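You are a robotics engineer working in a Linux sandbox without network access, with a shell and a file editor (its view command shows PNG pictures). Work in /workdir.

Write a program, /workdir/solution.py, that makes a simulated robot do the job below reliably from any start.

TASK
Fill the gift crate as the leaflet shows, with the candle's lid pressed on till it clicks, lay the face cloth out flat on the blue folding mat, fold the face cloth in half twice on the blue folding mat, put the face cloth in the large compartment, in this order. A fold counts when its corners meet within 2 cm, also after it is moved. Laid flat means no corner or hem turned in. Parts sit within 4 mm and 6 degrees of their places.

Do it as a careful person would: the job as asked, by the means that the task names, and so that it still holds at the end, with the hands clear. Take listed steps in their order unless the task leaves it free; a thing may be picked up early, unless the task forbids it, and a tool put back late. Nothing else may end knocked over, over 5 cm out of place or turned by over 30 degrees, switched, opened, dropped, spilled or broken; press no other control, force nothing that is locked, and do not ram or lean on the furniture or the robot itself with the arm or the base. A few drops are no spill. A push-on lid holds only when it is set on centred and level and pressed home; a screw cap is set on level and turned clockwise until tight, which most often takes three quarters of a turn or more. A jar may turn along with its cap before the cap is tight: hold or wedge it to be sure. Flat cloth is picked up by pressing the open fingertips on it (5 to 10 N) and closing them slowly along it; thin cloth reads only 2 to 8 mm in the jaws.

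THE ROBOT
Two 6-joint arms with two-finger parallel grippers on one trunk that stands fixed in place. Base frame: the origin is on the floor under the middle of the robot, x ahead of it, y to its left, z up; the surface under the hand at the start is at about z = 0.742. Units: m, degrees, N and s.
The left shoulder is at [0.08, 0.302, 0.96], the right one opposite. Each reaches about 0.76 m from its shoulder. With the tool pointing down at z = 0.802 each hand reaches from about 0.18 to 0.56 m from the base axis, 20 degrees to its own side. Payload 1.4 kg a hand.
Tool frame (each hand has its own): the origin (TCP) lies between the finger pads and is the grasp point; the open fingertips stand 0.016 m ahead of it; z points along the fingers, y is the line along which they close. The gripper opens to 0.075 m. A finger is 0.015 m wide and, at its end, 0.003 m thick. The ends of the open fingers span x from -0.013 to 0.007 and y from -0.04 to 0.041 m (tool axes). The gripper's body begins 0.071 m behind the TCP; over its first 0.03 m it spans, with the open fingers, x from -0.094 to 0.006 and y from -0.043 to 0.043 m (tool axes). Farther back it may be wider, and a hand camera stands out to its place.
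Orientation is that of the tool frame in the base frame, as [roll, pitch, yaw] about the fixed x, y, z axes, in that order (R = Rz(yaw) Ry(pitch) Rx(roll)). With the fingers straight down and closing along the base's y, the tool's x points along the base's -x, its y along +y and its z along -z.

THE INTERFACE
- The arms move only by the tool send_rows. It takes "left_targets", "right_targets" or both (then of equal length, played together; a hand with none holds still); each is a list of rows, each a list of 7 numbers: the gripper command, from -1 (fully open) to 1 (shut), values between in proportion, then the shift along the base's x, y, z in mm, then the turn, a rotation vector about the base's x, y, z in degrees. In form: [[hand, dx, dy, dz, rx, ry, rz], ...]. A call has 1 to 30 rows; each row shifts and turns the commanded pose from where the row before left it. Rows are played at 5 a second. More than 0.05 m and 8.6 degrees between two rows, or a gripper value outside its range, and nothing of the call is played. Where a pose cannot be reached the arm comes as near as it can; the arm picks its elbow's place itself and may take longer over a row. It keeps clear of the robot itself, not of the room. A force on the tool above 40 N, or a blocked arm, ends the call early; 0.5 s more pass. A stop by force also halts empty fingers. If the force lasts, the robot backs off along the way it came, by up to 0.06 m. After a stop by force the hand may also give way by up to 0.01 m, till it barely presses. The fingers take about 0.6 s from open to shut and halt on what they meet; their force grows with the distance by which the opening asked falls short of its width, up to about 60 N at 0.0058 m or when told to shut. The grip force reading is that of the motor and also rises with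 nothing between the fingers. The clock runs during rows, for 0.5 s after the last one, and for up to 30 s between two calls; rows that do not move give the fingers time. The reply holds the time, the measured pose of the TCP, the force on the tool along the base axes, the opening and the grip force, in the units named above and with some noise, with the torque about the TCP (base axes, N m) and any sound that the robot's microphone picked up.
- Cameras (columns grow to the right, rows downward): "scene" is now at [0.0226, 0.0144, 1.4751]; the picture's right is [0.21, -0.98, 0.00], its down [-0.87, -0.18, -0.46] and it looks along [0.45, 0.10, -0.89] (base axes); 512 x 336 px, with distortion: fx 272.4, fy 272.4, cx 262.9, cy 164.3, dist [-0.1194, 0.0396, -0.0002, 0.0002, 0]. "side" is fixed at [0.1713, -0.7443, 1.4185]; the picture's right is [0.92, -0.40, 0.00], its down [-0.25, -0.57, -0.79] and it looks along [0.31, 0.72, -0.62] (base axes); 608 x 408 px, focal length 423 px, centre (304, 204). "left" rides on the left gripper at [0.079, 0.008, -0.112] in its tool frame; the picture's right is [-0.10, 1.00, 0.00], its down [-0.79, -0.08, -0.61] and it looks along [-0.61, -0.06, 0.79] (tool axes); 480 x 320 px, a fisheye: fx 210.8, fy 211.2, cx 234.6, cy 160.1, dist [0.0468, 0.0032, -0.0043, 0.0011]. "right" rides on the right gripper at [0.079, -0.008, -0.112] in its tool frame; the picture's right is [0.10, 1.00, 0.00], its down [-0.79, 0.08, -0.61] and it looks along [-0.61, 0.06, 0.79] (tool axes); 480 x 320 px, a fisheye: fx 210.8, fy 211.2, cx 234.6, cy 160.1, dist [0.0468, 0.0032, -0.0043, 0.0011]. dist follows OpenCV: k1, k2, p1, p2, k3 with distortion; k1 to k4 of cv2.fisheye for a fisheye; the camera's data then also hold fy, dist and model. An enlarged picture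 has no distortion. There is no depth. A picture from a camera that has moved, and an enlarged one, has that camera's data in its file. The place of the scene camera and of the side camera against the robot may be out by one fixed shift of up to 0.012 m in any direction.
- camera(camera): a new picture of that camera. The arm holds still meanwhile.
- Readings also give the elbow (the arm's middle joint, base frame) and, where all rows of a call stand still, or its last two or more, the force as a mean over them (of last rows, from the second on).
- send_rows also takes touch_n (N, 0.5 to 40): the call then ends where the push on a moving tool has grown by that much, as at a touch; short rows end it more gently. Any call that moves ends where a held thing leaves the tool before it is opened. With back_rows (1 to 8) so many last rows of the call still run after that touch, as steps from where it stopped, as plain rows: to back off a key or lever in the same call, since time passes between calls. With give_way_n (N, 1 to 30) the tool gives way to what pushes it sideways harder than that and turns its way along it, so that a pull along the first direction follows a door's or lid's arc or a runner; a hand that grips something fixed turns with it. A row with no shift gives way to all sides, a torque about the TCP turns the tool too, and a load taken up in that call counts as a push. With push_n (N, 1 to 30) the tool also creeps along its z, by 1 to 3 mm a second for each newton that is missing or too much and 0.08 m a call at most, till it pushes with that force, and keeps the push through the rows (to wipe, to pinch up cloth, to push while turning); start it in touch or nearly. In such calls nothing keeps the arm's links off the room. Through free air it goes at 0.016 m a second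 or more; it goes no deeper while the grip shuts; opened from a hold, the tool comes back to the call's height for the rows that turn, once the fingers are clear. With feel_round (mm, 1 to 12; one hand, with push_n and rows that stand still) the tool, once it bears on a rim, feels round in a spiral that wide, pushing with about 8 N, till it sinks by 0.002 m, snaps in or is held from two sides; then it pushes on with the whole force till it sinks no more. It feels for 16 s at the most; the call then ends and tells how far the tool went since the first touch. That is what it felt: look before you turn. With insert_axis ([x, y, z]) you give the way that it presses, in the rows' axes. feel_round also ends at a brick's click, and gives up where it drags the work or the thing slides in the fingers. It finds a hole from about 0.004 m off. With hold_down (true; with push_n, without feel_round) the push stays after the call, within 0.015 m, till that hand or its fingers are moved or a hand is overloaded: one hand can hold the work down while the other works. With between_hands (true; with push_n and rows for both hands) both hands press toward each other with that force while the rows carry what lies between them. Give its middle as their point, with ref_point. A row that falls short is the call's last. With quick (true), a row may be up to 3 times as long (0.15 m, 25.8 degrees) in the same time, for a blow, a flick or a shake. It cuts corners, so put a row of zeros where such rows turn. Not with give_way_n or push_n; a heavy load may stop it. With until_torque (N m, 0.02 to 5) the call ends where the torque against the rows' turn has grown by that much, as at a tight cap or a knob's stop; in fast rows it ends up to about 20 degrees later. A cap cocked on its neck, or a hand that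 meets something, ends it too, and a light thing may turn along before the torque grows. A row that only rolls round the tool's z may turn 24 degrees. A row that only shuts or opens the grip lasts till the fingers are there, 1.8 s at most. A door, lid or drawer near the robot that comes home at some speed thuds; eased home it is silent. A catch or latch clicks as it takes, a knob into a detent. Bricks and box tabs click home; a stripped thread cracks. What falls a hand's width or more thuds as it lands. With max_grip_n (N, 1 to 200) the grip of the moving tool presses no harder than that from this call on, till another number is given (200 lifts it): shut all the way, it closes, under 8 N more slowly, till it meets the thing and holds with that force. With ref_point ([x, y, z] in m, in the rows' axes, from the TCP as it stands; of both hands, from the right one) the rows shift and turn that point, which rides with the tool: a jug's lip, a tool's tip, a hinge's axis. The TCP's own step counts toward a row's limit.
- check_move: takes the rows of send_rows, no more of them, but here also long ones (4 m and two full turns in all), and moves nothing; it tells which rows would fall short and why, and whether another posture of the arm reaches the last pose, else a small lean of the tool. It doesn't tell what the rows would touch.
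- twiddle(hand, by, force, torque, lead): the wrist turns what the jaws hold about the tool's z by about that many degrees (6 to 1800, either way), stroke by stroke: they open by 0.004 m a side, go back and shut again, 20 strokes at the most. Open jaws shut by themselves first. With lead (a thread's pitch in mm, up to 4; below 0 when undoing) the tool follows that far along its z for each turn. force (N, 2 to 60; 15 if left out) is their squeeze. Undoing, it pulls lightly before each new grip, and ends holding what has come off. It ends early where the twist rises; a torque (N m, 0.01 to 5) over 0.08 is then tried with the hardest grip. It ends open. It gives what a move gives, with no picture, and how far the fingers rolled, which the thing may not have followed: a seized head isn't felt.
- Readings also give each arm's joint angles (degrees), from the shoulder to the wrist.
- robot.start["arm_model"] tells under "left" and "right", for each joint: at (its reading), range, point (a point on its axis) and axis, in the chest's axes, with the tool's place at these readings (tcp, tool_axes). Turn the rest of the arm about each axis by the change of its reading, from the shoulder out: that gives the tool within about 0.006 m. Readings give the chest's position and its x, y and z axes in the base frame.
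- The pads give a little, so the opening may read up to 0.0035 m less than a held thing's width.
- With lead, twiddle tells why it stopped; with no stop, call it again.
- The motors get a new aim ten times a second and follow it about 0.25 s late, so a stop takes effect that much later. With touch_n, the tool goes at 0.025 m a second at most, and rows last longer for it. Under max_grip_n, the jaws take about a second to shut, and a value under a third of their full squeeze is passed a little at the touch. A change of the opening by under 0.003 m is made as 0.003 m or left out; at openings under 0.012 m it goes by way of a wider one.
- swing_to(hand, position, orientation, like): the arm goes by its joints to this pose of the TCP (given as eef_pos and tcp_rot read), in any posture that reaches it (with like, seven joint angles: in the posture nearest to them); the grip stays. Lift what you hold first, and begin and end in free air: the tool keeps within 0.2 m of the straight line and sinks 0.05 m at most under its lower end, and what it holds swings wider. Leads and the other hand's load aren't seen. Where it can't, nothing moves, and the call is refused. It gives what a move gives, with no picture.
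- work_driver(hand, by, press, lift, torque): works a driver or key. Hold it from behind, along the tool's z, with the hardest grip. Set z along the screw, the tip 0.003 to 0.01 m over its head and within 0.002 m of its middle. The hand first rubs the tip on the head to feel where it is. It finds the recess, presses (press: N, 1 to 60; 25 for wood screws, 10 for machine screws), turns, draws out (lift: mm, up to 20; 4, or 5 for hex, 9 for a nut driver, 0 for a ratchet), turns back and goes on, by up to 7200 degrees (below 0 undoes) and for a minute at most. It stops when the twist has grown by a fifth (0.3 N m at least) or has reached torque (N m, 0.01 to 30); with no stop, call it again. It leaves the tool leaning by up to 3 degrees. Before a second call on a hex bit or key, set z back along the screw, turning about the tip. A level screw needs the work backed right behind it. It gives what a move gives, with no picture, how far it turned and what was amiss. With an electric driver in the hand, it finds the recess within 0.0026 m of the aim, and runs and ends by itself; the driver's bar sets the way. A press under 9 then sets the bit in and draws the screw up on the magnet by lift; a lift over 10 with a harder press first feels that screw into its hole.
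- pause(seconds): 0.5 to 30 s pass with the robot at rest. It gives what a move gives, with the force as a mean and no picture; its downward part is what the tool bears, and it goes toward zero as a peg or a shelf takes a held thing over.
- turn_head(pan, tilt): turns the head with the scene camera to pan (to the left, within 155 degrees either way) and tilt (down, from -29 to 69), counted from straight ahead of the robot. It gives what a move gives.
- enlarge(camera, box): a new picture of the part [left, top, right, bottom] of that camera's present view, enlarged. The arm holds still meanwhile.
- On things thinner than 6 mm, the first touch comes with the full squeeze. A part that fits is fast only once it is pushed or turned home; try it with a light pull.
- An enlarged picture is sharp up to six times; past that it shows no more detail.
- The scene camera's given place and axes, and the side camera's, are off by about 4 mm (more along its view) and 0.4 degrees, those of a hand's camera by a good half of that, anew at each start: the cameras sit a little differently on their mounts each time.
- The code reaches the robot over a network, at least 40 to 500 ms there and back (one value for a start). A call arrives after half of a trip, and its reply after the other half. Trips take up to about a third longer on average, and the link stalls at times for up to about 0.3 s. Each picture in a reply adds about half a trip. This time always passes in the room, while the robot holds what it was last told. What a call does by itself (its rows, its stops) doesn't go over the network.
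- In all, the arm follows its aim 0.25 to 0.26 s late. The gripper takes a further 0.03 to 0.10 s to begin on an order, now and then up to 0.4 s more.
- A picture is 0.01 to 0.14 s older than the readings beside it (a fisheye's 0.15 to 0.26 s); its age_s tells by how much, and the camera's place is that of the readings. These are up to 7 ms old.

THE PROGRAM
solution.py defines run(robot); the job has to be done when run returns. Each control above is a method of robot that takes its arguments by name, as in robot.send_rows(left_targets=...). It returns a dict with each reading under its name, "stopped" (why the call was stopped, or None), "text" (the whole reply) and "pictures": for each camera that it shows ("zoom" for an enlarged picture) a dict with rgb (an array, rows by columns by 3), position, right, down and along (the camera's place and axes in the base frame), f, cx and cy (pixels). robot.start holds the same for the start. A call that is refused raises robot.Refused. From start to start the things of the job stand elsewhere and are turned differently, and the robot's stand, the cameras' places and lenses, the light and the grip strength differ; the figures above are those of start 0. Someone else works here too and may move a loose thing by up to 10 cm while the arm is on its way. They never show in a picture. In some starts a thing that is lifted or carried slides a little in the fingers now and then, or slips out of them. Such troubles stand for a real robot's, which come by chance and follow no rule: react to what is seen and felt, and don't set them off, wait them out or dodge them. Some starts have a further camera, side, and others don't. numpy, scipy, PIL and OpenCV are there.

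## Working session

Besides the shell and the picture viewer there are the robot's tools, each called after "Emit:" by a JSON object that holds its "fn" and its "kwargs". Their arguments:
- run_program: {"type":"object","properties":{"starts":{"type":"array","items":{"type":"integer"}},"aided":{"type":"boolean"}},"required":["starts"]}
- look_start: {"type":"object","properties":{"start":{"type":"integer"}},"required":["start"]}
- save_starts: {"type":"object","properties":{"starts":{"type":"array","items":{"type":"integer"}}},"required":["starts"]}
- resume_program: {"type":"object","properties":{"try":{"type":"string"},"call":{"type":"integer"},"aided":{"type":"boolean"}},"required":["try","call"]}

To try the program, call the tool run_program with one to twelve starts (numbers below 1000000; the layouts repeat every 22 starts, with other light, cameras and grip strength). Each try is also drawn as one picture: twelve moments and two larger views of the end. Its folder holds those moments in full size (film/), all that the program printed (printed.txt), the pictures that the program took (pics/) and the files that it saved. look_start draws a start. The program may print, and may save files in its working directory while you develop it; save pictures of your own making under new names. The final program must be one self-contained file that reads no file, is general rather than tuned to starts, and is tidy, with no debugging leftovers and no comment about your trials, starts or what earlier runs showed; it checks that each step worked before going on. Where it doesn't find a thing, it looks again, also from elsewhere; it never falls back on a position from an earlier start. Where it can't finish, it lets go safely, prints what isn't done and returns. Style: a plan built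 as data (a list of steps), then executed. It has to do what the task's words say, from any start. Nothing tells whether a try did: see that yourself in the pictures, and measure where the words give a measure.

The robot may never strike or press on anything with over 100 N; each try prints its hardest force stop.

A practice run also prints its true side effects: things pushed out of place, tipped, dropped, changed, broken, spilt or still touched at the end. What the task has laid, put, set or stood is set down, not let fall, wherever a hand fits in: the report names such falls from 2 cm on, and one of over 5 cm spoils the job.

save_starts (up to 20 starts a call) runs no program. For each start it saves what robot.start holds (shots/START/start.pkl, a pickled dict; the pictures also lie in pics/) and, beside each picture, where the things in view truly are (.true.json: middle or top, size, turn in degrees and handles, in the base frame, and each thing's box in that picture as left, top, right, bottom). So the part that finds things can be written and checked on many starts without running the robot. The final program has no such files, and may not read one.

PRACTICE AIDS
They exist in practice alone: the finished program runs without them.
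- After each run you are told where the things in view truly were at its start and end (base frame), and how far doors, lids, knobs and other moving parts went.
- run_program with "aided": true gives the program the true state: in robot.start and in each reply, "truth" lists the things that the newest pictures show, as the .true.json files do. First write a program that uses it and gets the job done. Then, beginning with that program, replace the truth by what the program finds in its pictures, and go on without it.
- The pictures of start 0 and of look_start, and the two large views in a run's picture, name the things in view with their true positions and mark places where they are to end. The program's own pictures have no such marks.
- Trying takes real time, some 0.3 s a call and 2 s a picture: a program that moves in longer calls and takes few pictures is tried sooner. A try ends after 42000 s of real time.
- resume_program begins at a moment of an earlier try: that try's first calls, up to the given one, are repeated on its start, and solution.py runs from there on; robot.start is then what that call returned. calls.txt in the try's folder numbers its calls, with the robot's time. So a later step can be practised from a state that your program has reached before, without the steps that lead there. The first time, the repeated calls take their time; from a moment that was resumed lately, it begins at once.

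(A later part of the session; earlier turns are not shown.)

Emit:
{"fn": "run_program", "kwargs": {"starts": [308,309,313,315,316,318,320,321,323,324,326,329], "aided": true}}

```text
start 308: the program ran to its end; ended at 229 s after 139 calls; force stops 0; side effects: face cloth is still touched; picture: runs/024_start308/film.png
truly, at the start (base frame, m): crate divider middle [0.47, -0.42, 0.771], turned -6.0 degrees; cork insert middle [0.565, -0.241, 0.753], turned -93.0 degrees; shower gel bottle middle [0.505, 0.464, 0.781], turned 76.0 degrees; lotion bottle middle [0.594, 0.139, 0.781], turned 96.0 degrees; lip balm stick middle [0.532, 0.416, 0.774], turned -127.0 degrees; bath salts jar middle [0.447, 0.369, 0.771], turned -123.0 degrees; travel candle middle [0.525, 0.34, 0.762], turned -117.0 degrees; candle lid middle [0.573, 0.076, 0.746], turned -23.0 degrees; face cloth middle [0.268, 0.43, 0.761], its own corners [[0.309, 0.496, 0.746], [0.219, 0.451, 0.743], [0.213, 0.299, 0.743], [0.375, 0.462, 0.745]], 34% lying open; blue folding mat top [0.38, 0.065, 0.742], turned -90.0 degrees; large compartment top [0.345, -0.23, 0.745], turned -90.0 degrees; gift crate middle [0.38, -0.23, 0.763], turned -90.0 degrees
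truly, at the end (base frame, m): crate divider middle [0.47, -0.42, 0.771], turned -6.0 degrees; cork insert middle [0.565, -0.241, 0.753], turned -93.0 degrees; shower gel bottle middle [0.505, 0.464, 0.781], turned 76.0 degrees; lotion bottle middle [0.594, 0.139, 0.781], turned 96.0 degrees; lip balm stick middle [0.532, 0.416, 0.774], turned -127.0 degrees; bath salts jar middle [0.447, 0.369, 0.771], turned -123.0 degrees; travel candle middle [0.525, 0.34, 0.762], turned -117.0 degrees; candle lid middle [0.573, 0.076, 0.746], turned -23.0 degrees; face cloth middle [0.369, 0.028, 0.752], its own corners [[0.28, 0.107, 0.745], [0.306, -0.057, 0.76], [0.306, -0.048, 0.756], [0.301, 0.132, 0.749]], 36% lying open; blue folding mat top [0.38, 0.065, 0.742], turned -90.0 degrees; large compartment top [0.345, -0.23, 0.745], turned -90.0 degrees; gift crate middle [0.38, -0.23, 0.763], turned -90.0 degrees; divider holder middle [0.47, -0.42, 0.748], turned -6.0 degrees; leaflet middle [0.735, -0.051, 0.873], turned -94.0 degrees

start 309: the program ran to its end; ended at 135 s after 99 calls; force stops 3, the hardest at 49 N; side effects: none; picture: runs/024_start309/film.png
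truly, at the start (base frame, m): crate divider middle [0.518, -0.563, 0.771], turned -19.0 degrees; cork insert middle [0.735, -0.475, 0.753], turned -21.0 degrees; shower gel bottle middle [0.674, 0.194, 0.781], turned 164.0 degrees; lotion bottle middle [0.609, 0.199, 0.781], turned 159.0 degrees; lip balm stick middle [0.59, 0.278, 0.774], turned 96.0 degrees; bath salts jar middle [0.764, 0.165, 0.771], turned 20.0 degrees; travel candle middle [0.686, -0.052, 0.762], turned -70.0 degrees; candle lid middle [0.553, 0.367, 0.746], turned -74.0 degrees; face cloth middle [0.386, 0.28, 0.762], its own corners [[0.428, 0.344, 0.748], [0.336, 0.302, 0.743], [0.338, 0.146, 0.743], [0.487, 0.314, 0.745]], 33% lying open; blue folding mat top [0.48, -0.085, 0.742], turned -90.0 degrees; large compartment top [0.445, -0.38, 0.745], turned -90.0 degrees; gift crate middle [0.48, -0.38, 0.763], turned -90.0 degrees
truly, at the end (base frame, m): crate divider middle [0.518, -0.563, 0.771], turned -19.0 degrees; cork insert middle [0.735, -0.475, 0.753], turned -21.0 degrees; shower gel bottle middle [0.674, 0.194, 0.781], turned 164.0 degrees; lotion bottle middle [0.609, 0.199, 0.781], turned 159.0 degrees; lip balm stick middle [0.59, 0.278, 0.774], turned 96.0 degrees; bath salts jar middle [0.764, 0.165, 0.771], turned 20.0 degrees; travel candle middle [0.686, -0.052, 0.762], turned -70.0 degrees; candle lid middle [0.553, 0.367, 0.746], turned -74.0 degrees; face cloth middle [0.406, -0.076, 0.748], its own corners [[0.34, 0.062, 0.745], [0.343, -0.215, 0.746], [0.338, -0.205, 0.751], [0.341, 0.064, 0.751]], 50% lying open; blue folding mat top [0.48, -0.085, 0.742], turned -90.0 degrees; large compartment top [0.445, -0.38, 0.745], turned -90.0 degrees; gift crate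 middle [0.48, -0.38, 0.763], turned -90.0 degrees; divider holder middle [0.518, -0.563, 0.748], turned -19.0 degrees; purple ribbon spool middle [0.438, 0.845, 0.77], turned -90.0 degrees; red ribbon spool middle [0.49, 0.845, 0.77], turned -90.0 degrees

start 313: the program ran to its end; ended at 228 s after 153 calls; force stops 0; side effects: none; picture: runs/024_start313/film.png
truly, at the start (base frame, m): crate divider middle [0.431, -0.557, 0.771], turned 18.0 degrees; cork insert middle [0.651, -0.485, 0.753], turned 31.0 degrees; shower gel bottle middle [0.52, 0.181, 0.781], turned -59.0 degrees; lotion bottle middle [0.526, 0.246, 0.781], turned 22.0 degrees; lip balm stick middle [0.532, 0.124, 0.774], turned 76.0 degrees; bath salts jar middle [0.586, 0.14, 0.771], turned -144.0 degrees; travel candle middle [0.46, 0.131, 0.762], turned -120.0 degrees; candle lid middle [0.451, 0.233, 0.746], turned -2.0 degrees; face cloth middle [0.263, 0.195, 0.761], its own corners [[0.291, 0.268, 0.747], [0.21, 0.211, 0.743], [0.222, 0.062, 0.745], [0.36, 0.241, 0.745]], 33% lying open; blue folding mat top [0.38, -0.085, 0.742], turned -90.0 degrees; large compartment top [0.345, -0.38, 0.745], turned -90.0 degrees; gift crate middle [0.38, -0.38, 0.763], turned -90.0 degrees; divider holder middle [0.431, -0.557, 0.748], turned 18.0 degrees; leaflet middle [0.732, -0.106, 0.873], turned -89.0 degrees; yellow ribbon spool middle [0.286, 0.845, 0.77], turned -90.0 degrees
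truly, at the end (base frame, m): crate divider middle [0.431, -0.557, 0.771], turned 18.0 degrees; cork insert middle [0.651, -0.485, 0.753], turned 31.0 degrees; shower gel bottle middle [0.52, 0.181, 0.781], turned -59.0 degrees; lotion bottle middle [0.526, 0.246, 0.781], turned 22.0 degrees; lip balm stick middle [0.532, 0.124, 0.774], turned 76.0 degrees; bath salts jar middle [0.586, 0.14, 0.771], turned -144.0 degrees; travel candle middle [0.46, 0.131, 0.762], turned -120.0 degrees; candle lid middle [0.451, 0.233, 0.746], turned -2.0 degrees; face cloth middle [0.328, -0.009, 0.755], its own corners [[0.261, 0.046, 0.745], [0.267, 0.059, 0.766], [0.263, 0.065, 0.758], [0.262, 0.048, 0.751]], 27% lying open; blue folding mat top [0.38, -0.085, 0.742], turned -90.0 degrees; large compartment top [0.345, -0.38, 0.745], turned -90.0 degrees; purple ribbon spool middle [0.338, 0.845, 0.77], turned -90.0 degrees; leaflet middle [0.732, -0.106, 0.873], turned -89.0 degrees; gift crate middle [0.38, -0.38, 0.763], turned -90.0 degrees; red ribbon spool middle [0.39, 0.845, 0.77], turned -90.0 degrees; spool holder middle [0.39, 0.845, 0.747], turned 0.0 degrees

start 315: the program ran to its end; ended at 226 s after 134 calls; force stops 0; side effects: none; picture: runs/024_start315/film.png
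truly, at the start (base frame, m): crate divider middle [0.467, -0.516, 0.771], turned 16.0 degrees; cork insert middle [0.721, -0.439, 0.753], turned -53.0 degrees; shower gel bottle middle [0.657, 0.296, 0.781], turned 41.0 degrees; lotion bottle middle [0.585, 0.409, 0.781], turned 53.0 degrees; lip balm stick middle [0.567, 0.256, 0.774], turned -76.0 degrees; bath salts jar middle [0.603, 0.209, 0.771], turned 86.0 degrees; travel candle middle [0.696, 0.026, 0.762], turned -3.0 degrees; candle lid middle [0.526, 0.198, 0.746], turned 0.0 degrees; face cloth middle [0.367, 0.273, 0.762], its own corners [[0.399, 0.346, 0.743], [0.318, 0.29, 0.743], [0.327, 0.138, 0.743], [0.47, 0.311, 0.744]], 33% lying open; blue folding mat top [0.48, -0.035, 0.742], turned -90.0 degrees; large compartment top [0.445, -0.33, 0.745], turned -90.0 degrees; gift crate middle [0.48, -0.33, 0.763], turned -90.0 degrees
truly, at the end (base frame, m): crate divider middle [0.467, -0.516, 0.771], turned 16.0 degrees; cork insert middle [0.721, -0.439, 0.753], turned -53.0 degrees; shower gel bottle middle [0.657, 0.296, 0.781], turned 41.0 degrees; lotion bottle middle [0.585, 0.409, 0.781], turned 53.0 degrees; lip balm stick middle [0.567, 0.256, 0.774], turned -76.0 degrees; bath salts jar middle [0.603, 0.209, 0.771], turned 86.0 degrees; travel candle middle [0.696, 0.026, 0.762], turned -3.0 degrees; candle lid middle [0.526, 0.198, 0.746], turned 0.0 degrees; face cloth middle [0.584, -0.051, 0.754], its own corners [[0.576, 0.099, 0.752], [0.529, -0.113, 0.757], [0.482, -0.115, 0.751], [0.514, -0.073, 0.763]], 38% lying open; blue folding mat top [0.48, -0.035, 0.742], turned -90.0 degrees; large compartment top [0.445, -0.33, 0.745], turned -90.0 degrees; divider holder middle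 [0.467, -0.516, 0.748], turned 16.0 degrees; gift crate middle [0.48, -0.33, 0.763], turned -90.0 degrees

start 316: the program ran to its end; ended at 227 s after 136 calls; force stops 0; side effects: none; picture: runs/024_start316/film.png
truly, at the start (base frame, m): crate divider middle [0.357, -0.397, 0.771], turned -17.0 degrees; cork insert middle [0.623, -0.045, 0.754], turned -89.0 degrees; shower gel bottle middle [0.52, 0.392, 0.781], turned -69.0 degrees; lotion bottle middle [0.432, 0.498, 0.781], turned -128.0 degrees; lip balm stick middle [0.631, 0.284, 0.774], turned -153.0 degrees; bath salts jar middle [0.499, 0.302, 0.771], turned 121.0 degrees; travel candle middle [0.334, 0.51, 0.762], turned 164.0 degrees; candle lid middle [0.569, 0.304, 0.746], turned -107.0 degrees; face cloth middle [0.335, 0.345, 0.761], its own corners [[0.353, 0.419, 0.745], [0.28, 0.351, 0.743], [0.327, 0.204, 0.745], [0.426, 0.41, 0.744]], 34% lying open; blue folding mat top [0.43, 0.065, 0.742], turned -90.0 degrees; large compartment top [0.395, -0.23, 0.745], turned -90.0 degrees; gift crate middle [0.43, -0.23, 0.763], turned -90.0 degrees; divider holder middle [0.357, -0.397, 0.748], turned -17.0 degrees
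truly, at the end (base frame, m): crate divider middle [0.357, -0.397, 0.771], turned -17.0 degrees; cork insert middle [0.623, -0.045, 0.754], turned -89.0 degrees; shower gel bottle middle [0.52, 0.392, 0.781], turned -69.0 degrees; lotion bottle middle [0.432, 0.498, 0.781], turned -128.0 degrees; lip balm stick middle [0.631, 0.284, 0.774], turned -153.0 degrees; bath salts jar middle [0.499, 0.302, 0.771], turned 121.0 degrees; travel candle middle [0.334, 0.51, 0.762], turned 164.0 degrees; candle lid middle [0.569, 0.304, 0.746], turned -107.0 degrees; face cloth middle [0.349, 0.008, 0.752], its own corners [[0.253, 0.099, 0.748], [0.304, -0.107, 0.745], [0.302, -0.098, 0.751], [0.295, -0.044, 0.76]], 38% lying open; blue folding mat top [0.43, 0.065, 0.742], turned -90.0 degrees; large compartment top [0.395, -0.23, 0.745], turned -90.0 degrees; gift crate middle [0.43, -0.23, 0.763], turned -90.0 degrees; divider holder middle [0.357, -0.397, 0.748], turned -17.0 degrees; leaflet middle [0.788, 0.081, 0.873], turned -96.0 degrees

start 318: the program ran to its end; ended at 226 s after 142 calls; force stops 0; side effects: none; picture: runs/024_start318/film.png
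truly, at the start (base frame, m): crate divider middle [0.47, -0.513, 0.771], turned -11.0 degrees; cork insert middle [0.757, -0.342, 0.753], turned -124.0 degrees; shower gel bottle middle [0.688, 0.084, 0.781], turned -81.0 degrees; lotion bottle middle [0.603, 0.291, 0.781], turned 101.0 degrees; lip balm stick middle [0.694, -0.013, 0.774], turned 128.0 degrees; bath salts jar middle [0.577, 0.389, 0.771], turned 108.0 degrees; travel candle middle [0.544, 0.177, 0.762], turned -53.0 degrees; candle lid middle [0.662, 0.281, 0.746], turned 7.0 degrees; face cloth middle [0.364, 0.276, 0.763], its own corners [[0.399, 0.346, 0.743], [0.321, 0.289, 0.743], [0.329, 0.142, 0.743], [0.469, 0.309, 0.745]], 32% lying open; blue folding mat top [0.48, -0.035, 0.742], turned -90.0 degrees; large compartment top [0.445, -0.33, 0.745], turned -90.0 degrees; gift crate middle [0.48, -0.33, 0.763], turned -90.0 degrees; divider holder middle [0.47, -0.513, 0.748], turned -11.0 degrees
truly, at the end (base frame, m): crate divider middle [0.47, -0.513, 0.771], turned -11.0 degrees; cork insert middle [0.757, -0.342, 0.753], turned -124.0 degrees; shower gel bottle middle [0.688, 0.084, 0.781], turned -81.0 degrees; lotion bottle middle [0.603, 0.291, 0.781], turned 101.0 degrees; lip balm stick middle [0.694, -0.013, 0.774], turned 128.0 degrees; bath salts jar middle [0.577, 0.389, 0.771], turned 108.0 degrees; travel candle middle [0.544, 0.177, 0.762], turned -53.0 degrees; candle lid middle [0.662, 0.281, 0.746], turned 7.0 degrees; face cloth middle [0.423, -0.007, 0.752], its own corners [[0.521, -0.026, 0.745], [0.416, 0.139, 0.744], [0.367, 0.121, 0.75], [0.506, -0.05, 0.751]], 42% lying open; blue folding mat top [0.48, -0.035, 0.742], turned -90.0 degrees; large compartment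 top [0.445, -0.33, 0.745], turned -90.0 degrees; divider holder middle [0.47, -0.513, 0.748], turned -11.0 degrees; gift crate middle [0.48, -0.33, 0.763], turned -90.0 degrees

start 320: the program ran to its end; ended at 176 s after 112 calls; force stops 0; side effects: none; picture: runs/024_start320/film.png
truly, at the start (base frame, m): crate divider middle [0.447, -0.521, 0.771], turned -8.0 degrees; cork insert middle [0.686, -0.339, 0.753], turned 105.0 degrees; shower gel bottle middle [0.441, 0.378, 0.781], turned -121.0 degrees; lotion bottle middle [0.64, 0.155, 0.781], turned -164.0 degrees; lip balm stick middle [0.505, 0.224, 0.774], turned 20.0 degrees; bath salts jar middle [0.554, 0.254, 0.771], turned -170.0 degrees; travel candle middle [0.624, 0.378, 0.762], turned -57.0 degrees; candle lid middle [0.585, 0.179, 0.746], turned -90.0 degrees; face cloth middle [0.379, 0.256, 0.761], its own corners [[0.405, 0.329, 0.745], [0.327, 0.268, 0.743], [0.358, 0.115, 0.745], [0.478, 0.307, 0.745]], 33% lying open; blue folding mat top [0.43, -0.035, 0.742], turned -90.0 degrees; large compartment top [0.395, -0.33, 0.745], turned -90.0 degrees; gift crate middle [0.43, -0.33, 0.763], turned -90.0 degrees
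truly, at the end (base frame, m): crate divider middle [0.447, -0.521, 0.771], turned -8.0 degrees; cork insert middle [0.686, -0.339, 0.753], turned 105.0 degrees; shower gel bottle middle [0.441, 0.378, 0.781], turned -121.0 degrees; lotion bottle middle [0.64, 0.155, 0.781], turned -164.0 degrees; lip balm stick middle [0.505, 0.224, 0.774], turned 20.0 degrees; bath salts jar middle [0.554, 0.254, 0.771], turned -170.0 degrees; travel candle middle [0.624, 0.378, 0.762], turned -57.0 degrees; candle lid middle [0.585, 0.179, 0.746], turned -90.0 degrees; face cloth middle [0.398, -0.325, 0.758], its own corners [[0.329, -0.279, 0.749], [0.343, -0.246, 0.758], [0.349, -0.237, 0.749], [0.338, -0.268, 0.75]], 29% lying open; blue folding mat top [0.43, -0.035, 0.742], turned -90.0 degrees; large compartment top [0.395, -0.33, 0.745], turned -90.0 degrees; divider holder middle [0.447, -0.521, 0.748], turned -8.0 degrees; gift crate middle [0.43, -0.33, 0.763], turned -90.0 degrees

start 321: the program ran to its end; ended at 225 s after 142 calls; force stops 0; side effects: none; picture: runs/024_start321/film.png
truly, at the start (base frame, m): crate divider middle [0.524, -0.565, 0.771], turned -5.0 degrees; cork insert middle [0.786, -0.465, 0.753], turned -167.0 degrees; shower gel bottle middle [0.522, 0.387, 0.781], turned -131.0 degrees; lotion bottle middle [0.713, 0.278, 0.781], turned 52.0 degrees; lip balm stick middle [0.703, 0.21, 0.774], turned 68.0 degrees; bath salts jar middle [0.656, 0.131, 0.771], turned -142.0 degrees; travel candle middle [0.592, 0.277, 0.762], turned -68.0 degrees; candle lid middle [0.719, -0.077, 0.746], turned -7.0 degrees; face cloth middle [0.48, 0.156, 0.761], its own corners [[0.507, 0.229, 0.747], [0.427, 0.169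, 0.743], [0.452, 0.016, 0.745], [0.577, 0.206, 0.747]], 34% lying open; blue folding mat top [0.53, -0.085, 0.742], turned -90.0 degrees; large compartment top [0.495, -0.38, 0.745], turned -90.0 degrees; gift crate middle [0.53, -0.38, 0.763], turned -90.0 degrees
truly, at the end (base frame, m): crate divider middle [0.524, -0.565, 0.771], turned -5.0 degrees; cork insert middle [0.786, -0.465, 0.753], turned -167.0 degrees; shower gel bottle middle [0.522, 0.387, 0.781], turned -131.0 degrees; lotion bottle middle [0.713, 0.278, 0.781], turned 52.0 degrees; lip balm stick middle [0.703, 0.21, 0.774], turned 68.0 degrees; bath salts jar middle [0.656, 0.131, 0.771], turned -142.0 degrees; travel candle middle [0.592, 0.277, 0.762], turned -68.0 degrees; candle lid middle [0.719, -0.077, 0.746], turned -7.0 degrees; face cloth middle [0.47, 0.012, 0.751], its own corners [[0.484, -0.188, 0.759], [0.375, 0.058, 0.745], [0.515, 0.186, 0.75], [0.519, 0.044, 0.745]], 46% lying open; blue folding mat top [0.53, -0.085, 0.742], turned -90.0 degrees; large compartment top [0.495, -0.38, 0.745], turned -90.0 degrees; gift crate middle [0.53, -0.38, 0.763], turned -90.0 degrees; leaflet middle [0.862, -0.043, 0.873], turned -87.0 degrees; divider holder middle [0.524, -0.565, 0.748], turned -5.0 degrees

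start 323: the program ran to its end; ended at 226 s after 129 calls; force stops 0; side effects: face cloth is still touched; picture: runs/024_start323/film.png
truly, at the start (base frame, m): crate divider middle [0.37, -0.395, 0.771], turned 25.0 degrees; cork insert middle [0.616, -0.265, 0.753], turned -85.0 degrees; shower gel bottle middle [0.654, 0.181, 0.781], turned 132.0 degrees; lotion bottle middle [0.712, 0.244, 0.781], turned 22.0 degrees; lip balm stick middle [0.694, 0.373, 0.774], turned -142.0 degrees; bath salts jar middle [0.471, 0.449, 0.771], turned -6.0 degrees; travel candle middle [0.496, 0.292, 0.762], turned 90.0 degrees; candle lid middle [0.591, 0.34, 0.746], turned -40.0 degrees; face cloth middle [0.313, 0.328, 0.762], its own corners [[0.33, 0.402, 0.743], [0.26, 0.329, 0.743], [0.316, 0.188, 0.745], [0.394, 0.396, 0.746]], 33% lying open; blue folding mat top [0.43, 0.065, 0.742], turned -90.0 degrees; large compartment top [0.395, -0.23, 0.745], turned -90.0 degrees; gift crate middle [0.43, -0.23, 0.763], turned -90.0 degrees; divider holder middle [0.37, -0.395, 0.748], turned 25.0 degrees
truly, at the end (base frame, m): crate divider middle [0.37, -0.395, 0.771], turned 25.0 degrees; cork insert middle [0.616, -0.265, 0.753], turned -85.0 degrees; shower gel bottle middle [0.654, 0.181, 0.781], turned 132.0 degrees; lotion bottle middle [0.712, 0.244, 0.781], turned 22.0 degrees; lip balm stick middle [0.694, 0.373, 0.774], turned -142.0 degrees; bath salts jar middle [0.471, 0.449, 0.771], turned -6.0 degrees; travel candle middle [0.496, 0.292, 0.762], turned 90.0 degrees; candle lid middle [0.591, 0.34, 0.746], turned -40.0 degrees; face cloth middle [0.533, 0.051, 0.751], its own corners [[0.513, 0.198, 0.745], [0.448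, -0.001, 0.745], [0.434, -0.029, 0.745], [0.455, 0.021, 0.761]], 39% lying open; blue folding mat top [0.43, 0.065, 0.742], turned -90.0 degrees; large compartment top [0.395, -0.23, 0.745], turned -90.0 degrees; gift crate middle [0.43, -0.23, 0.763], turned -90.0 degrees; leaflet middle [0.839, -0.009, 0.873], turned -90.0 degrees; divider holder middle [0.37, -0.395, 0.748], turned 25.0 degrees

start 324: the program ran to its end; ended at 194 s after 112 calls; force stops 0; side effects: none; picture: runs/024_start324/film.png
truly, at the start (base frame, m): crate divider middle [0.441, -0.536, 0.771], turned 16.0 degrees; cork insert middle [0.72, -0.48, 0.753], turned 91.0 degrees; shower gel bottle middle [0.628, 0.219, 0.781], turned 54.0 degrees; lotion bottle middle [0.685, 0.044, 0.781], turned 51.0 degrees; lip balm stick middle [0.568, 0.139, 0.774], turned 83.0 degrees; bath salts jar middle [0.55, 0.219, 0.771], turned 166.0 degrees; travel candle middle [0.668, 0.104, 0.762], turned -144.0 degrees; candle lid middle [0.722, 0.223, 0.746], turned 1.0 degrees; face cloth middle [0.352, 0.164, 0.761], its own corners [[0.389, 0.231, 0.747], [0.3, 0.182, 0.743], [0.311, 0.024, 0.744], [0.451, 0.208, 0.744]], 33% lying open; blue folding mat top [0.48, -0.085, 0.742], turned -90.0 degrees; large compartment top [0.445, -0.38, 0.745], turned -90.0 degrees; gift crate middle [0.48, -0.38, 0.763], turned -90.0 degrees
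truly, at the end (base frame, m): crate divider middle [0.441, -0.536, 0.771], turned 16.0 degrees; cork insert middle [0.72, -0.48, 0.753], turned 91.0 degrees; shower gel bottle middle [0.628, 0.219, 0.781], turned 54.0 degrees; lotion bottle middle [0.685, 0.044, 0.781], turned 51.0 degrees; lip balm stick middle [0.568, 0.139, 0.774], turned 83.0 degrees; bath salts jar middle [0.55, 0.219, 0.771], turned 166.0 degrees; travel candle middle [0.668, 0.104, 0.762], turned -144.0 degrees; candle lid middle [0.722, 0.223, 0.746], turned 1.0 degrees; face cloth middle [0.449, -0.373, 0.759], its own corners [[0.381, -0.318, 0.749], [0.39, -0.3, 0.768], [0.385, -0.299, 0.759], [0.388, -0.305, 0.753]], 27% lying open; blue folding mat top [0.48, -0.085, 0.742], turned -90.0 degrees; large compartment top [0.445, -0.38, 0.745], turned -90.0 degrees; divider holder middle [0.441, -0.536, 0.748], turned 16.0 degrees; gift crate middle [0.48, -0.38, 0.763], turned -90.0 degrees

start 326: the program ran to its end; ended at 213 s after 114 calls; force stops 0; side effects: none; picture: runs/024_start326/film.png
truly, at the start (base frame, m): crate divider middle [0.381, -0.426, 0.771], turned 18.0 degrees; cork insert middle [0.617, -0.228, 0.753], turned -86.0 degrees; shower gel bottle middle [0.676, 0.306, 0.781], turned 138.0 degrees; lotion bottle middle [0.706, 0.385, 0.781], turned 106.0 degrees; lip balm stick middle [0.473, 0.322, 0.774], turned -75.0 degrees; bath salts jar middle [0.518, 0.416, 0.771], turned 121.0 degrees; travel candle middle [0.625, 0.124, 0.762], turned 118.0 degrees; candle lid middle [0.608, 0.432, 0.746], turned -34.0 degrees; face cloth middle [0.32, 0.368, 0.762], its own corners [[0.359, 0.428, 0.743], [0.27, 0.386, 0.743], [0.28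, 0.232, 0.745], [0.42, 0.409, 0.744]], 33% lying open; blue folding mat top [0.43, 0.065, 0.742], turned -90.0 degrees; large compartment top [0.395, -0.23, 0.745], turned -90.0 degrees; gift crate middle [0.43, -0.23, 0.763], turned -90.0 degrees
truly, at the end (base frame, m): crate divider middle [0.381, -0.426, 0.771], turned 18.0 degrees; cork insert middle [0.617, -0.228, 0.753], turned -86.0 degrees; shower gel bottle middle [0.676, 0.306, 0.781], turned 138.0 degrees; lotion bottle middle [0.706, 0.385, 0.781], turned 106.0 degrees; lip balm stick middle [0.473, 0.322, 0.774], turned -75.0 degrees; bath salts jar middle [0.518, 0.416, 0.771], turned 121.0 degrees; travel candle middle [0.625, 0.124, 0.762], turned 118.0 degrees; candle lid middle [0.608, 0.432, 0.746], turned -34.0 degrees; face cloth middle [0.382, -0.241, 0.759], its own corners [[0.31, -0.194, 0.749], [0.321, -0.168, 0.762], [0.327, -0.159, 0.752], [0.319, -0.181, 0.752]], 27% lying open; blue folding mat top [0.43, 0.065, 0.742], turned -90.0 degrees; large compartment top [0.395, -0.23, 0.745], turned -90.0 degrees; divider holder middle [0.381, -0.426, 0.748], turned 18.0 degrees; gift crate middle [0.43, -0.23, 0.763], turned -90.0 degrees

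start 329: the program ran to its end; ended at 233 s after 140 calls; force stops 0; side effects: none; picture: runs/024_start329/film.png
truly, at the start (base frame, m): crate divider middle [0.474, -0.491, 0.771], turned -22.0 degrees; cork insert middle [0.755, -0.397, 0.753], turned -78.0 degrees; shower gel bottle middle [0.549, 0.341, 0.781], turned 152.0 degrees; lotion bottle middle [0.511, 0.183, 0.781], turned 102.0 degrees; lip balm stick middle [0.535, 0.277, 0.774], turned 120.0 degrees; bath salts jar middle [0.662, -0.02, 0.772], turned 156.0 degrees; travel candle middle [0.612, 0.417, 0.762], turned -137.0 degrees; candle lid middle [0.625, 0.207, 0.746], turned -61.0 degrees; face cloth middle [0.368, 0.223, 0.762], its own corners [[0.378, 0.301, 0.748], [0.313, 0.224, 0.743], [0.368, 0.081, 0.745], [0.445, 0.296, 0.744]], 33% lying open; blue folding mat top [0.48, -0.035, 0.742], turned -90.0 degrees; large compartment top [0.445, -0.33, 0.745], turned -90.0 degrees; gift crate middle [0.48, -0.33, 0.763], turned -90.0 degrees
truly, at the end (base frame, m): crate divider middle [0.474, -0.491, 0.771], turned -22.0 degrees; cork insert middle [0.755, -0.397, 0.753], turned -78.0 degrees; shower gel bottle middle [0.549, 0.341, 0.781], turned 152.0 degrees; lotion bottle middle [0.511, 0.183, 0.781], turned 102.0 degrees; lip balm stick middle [0.535, 0.277, 0.774], turned 120.0 degrees; bath salts jar middle [0.662, -0.02, 0.772], turned 156.0 degrees; travel candle middle [0.612, 0.417, 0.762], turned -137.0 degrees; candle lid middle [0.625, 0.207, 0.746], turned -61.0 degrees; face cloth middle [0.537, -0.049, 0.754], its own corners [[0.616, 0.104, 0.75], [0.589, -0.158, 0.761], [0.598, -0.173, 0.759], [0.571, -0.075, 0.747]], 37% lying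 open; blue folding mat top [0.48, -0.035, 0.742], turned -90.0 degrees; large compartment top [0.445, -0.33, 0.745], turned -90.0 degrees; leaflet middle [0.809, -0.044, 0.873], turned -89.0 degrees; divider holder middle [0.474, -0.491, 0.748], turned -22.0 degrees; gift crate middle [0.48, -0.33, 0.763], turned -90.0 degrees
```

```bash
cd /workdir/dev; python cq.py 024; python f2.py 024
```

```text
308 | two.l#43 0.56 | two#64 0.99 | FO1#90 D(3,-1) C(-4,12) e11.3 | FO2.l#109 D(4,0) C(6,17) B(9,12) =18 e13.5 | ST#125 D(18,16) C(28,32) B(26,28) =42 e28.3 !the face cloth does not li
309 {roll:0.006} | two#48 0.99 | FO1#76 D(1,2) C(-5,11) e9.5 !a hand was stopped on its  | FO2.r#85 D(1,2) C(-3,-266) B(2,-277) =279 e9.2 !a hand was stopped on its  | FO2.r#94 D(1,2) C(-2,-266) B(2,-277) =279 e6.8 !a hand was stopped on its 
313 | two#54 1.0 | FO1#80 D(3,4) C(-8,12) e16.2 !the corners of the face cl | top#105 0.99 | FO1#133 D(2,2) C(-4,10) e9.2 | FO2.r#152 D(1,2) C(2,19) B(6,13) =19 e114.5
315 {roll:0.006} | two#47 0.99 | FO1#75 D(2,0) C(-6,8) e7.7 | FO2.l#95 D(2,3) C(-4,27) B(-6,24) =27 e121.4 | FO2.l#112 D(60,-159) C(59,-202) B(58,-218) =225 !the corners of the face cl
316 {beyond:0.004} | two.l#41 0.53 | two#64 0.99 | FO1#92 D(2,3) C(-7,10) e9.6 | FO2.l#112 D(1,3) C(4,34) B(5,30) =34 e128.6 | FO2.l#131 D(42,-143) C(49,-197) B(51,-206) =212 !the corners of the face cl
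318 | two#47 1.0 | FO1#75 D(2,2) C(-3,7) e7.3 | FO2.l#93 D(1,2) C(-2,20) B(-2,9) =20 e110.6 | FO2.l#109 D(36,-151) C(31,-193) B(30,-200) =202 !the corners of the face cl | oneR.l#129 0.48
320 {beyond:0.004} | two#47 1.0 | FO1#73 D(2,2) C(-4,9) e10.4 | FO2.l#94 D(2,3) C(3,33) B(-1,21) =33 e24.0 | ST#112 D(9,11) C(20,42) B(14,33) =46 e25.6 !All steps are done.
321 {beyond:0.004} | two#46 1.0 | FO1#74 D(2,7) C(-9,15) e12.9 | FO2.r#95 D(3,9) C(-6,24) B(-1,27) =27 e123.5 | FO2.r#113 D(5,-27) C(0,-80) B(9,-91) =91 !the corners of the face cl | oneR.l#134 0.46 !the jaws did not get hold 
323 {roll:0.006} | two#49 1.0 | FO1#78 D(5,5) C(-7,12) e11.5 | FO2.l#97 D(4,8) C(6,34) B(6,33) =34 e120.4 | FO2.l#113 D(44,-139) C(48,-187) B(51,-198) =204 !the corners of the face cl
324 | two#49 1.0 | FO1#75 D(3,1) C(-5,8) e7.1 | FO2.r#96 D(4,2) C(-4,13) B(2,8) =13 e13.4 | ST#112 D(7,13) C(4,19) B(9,18) =20 e20.2 !All steps are done.
326 {roll:0.006} | two#49 1.0 | FO1#75 D(1,-5) C(-2,5) e6.3 | FO2.l#96 D(2,-4) C(8,23) B(3,13) =27 e9.8 | ST#114 D(9,13) C(17,35) B(11,26) =38 e21.9 !All steps are done.
329 {beyond:0.004} | two#49 1.0 | FO1#75 D(-2,-1) C(-5,7) e6.7 | FO2.l#94 D(-2,-1) C(-2,29) B(-6,20) =30 e122.1 | FO2.l#112 D(37,-175) C(33,-229) B(30,-232) =233 !the corners of the face cl | two#139 0.37
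308 l -95/-14/10 -96/39/10 o 6.0 | A pin -1,-5   car -1,-5   end -1,-5   sh [0, -6] | car B-t -46,8,11    | t-A 66,5,21     B-t -57,7   C-t -60,12 
313 r -100/-14/17 -86/20/10 o 4.6 | A pin 0,-1    car 0,0     end 0,0     sh [-2, 0] | car B-t -20,-31,10  | t-A 56,6,22     B-t -50,7   C-t -54,13 
315 l -98/-14/40 -92/39/25 o 5.6 | A pin 0,-7    car 0,-7    end 0,-7    sh [-2, -7] | car B-t -34,-31,18  | t-A 62,4,23     B-t -68,20  C-t -66,23 Traceback (most recent call last):
  File "/workdir/dev/f2.py", line 27, in <module>
    A0=r['before'][0]; p=r['plan'].split(); A,B,C,D=r['look']; t=r['tip_lined'][0]
                                                                 ~^^^^^^^^^^^^^
KeyError: 'tip_lined'
```

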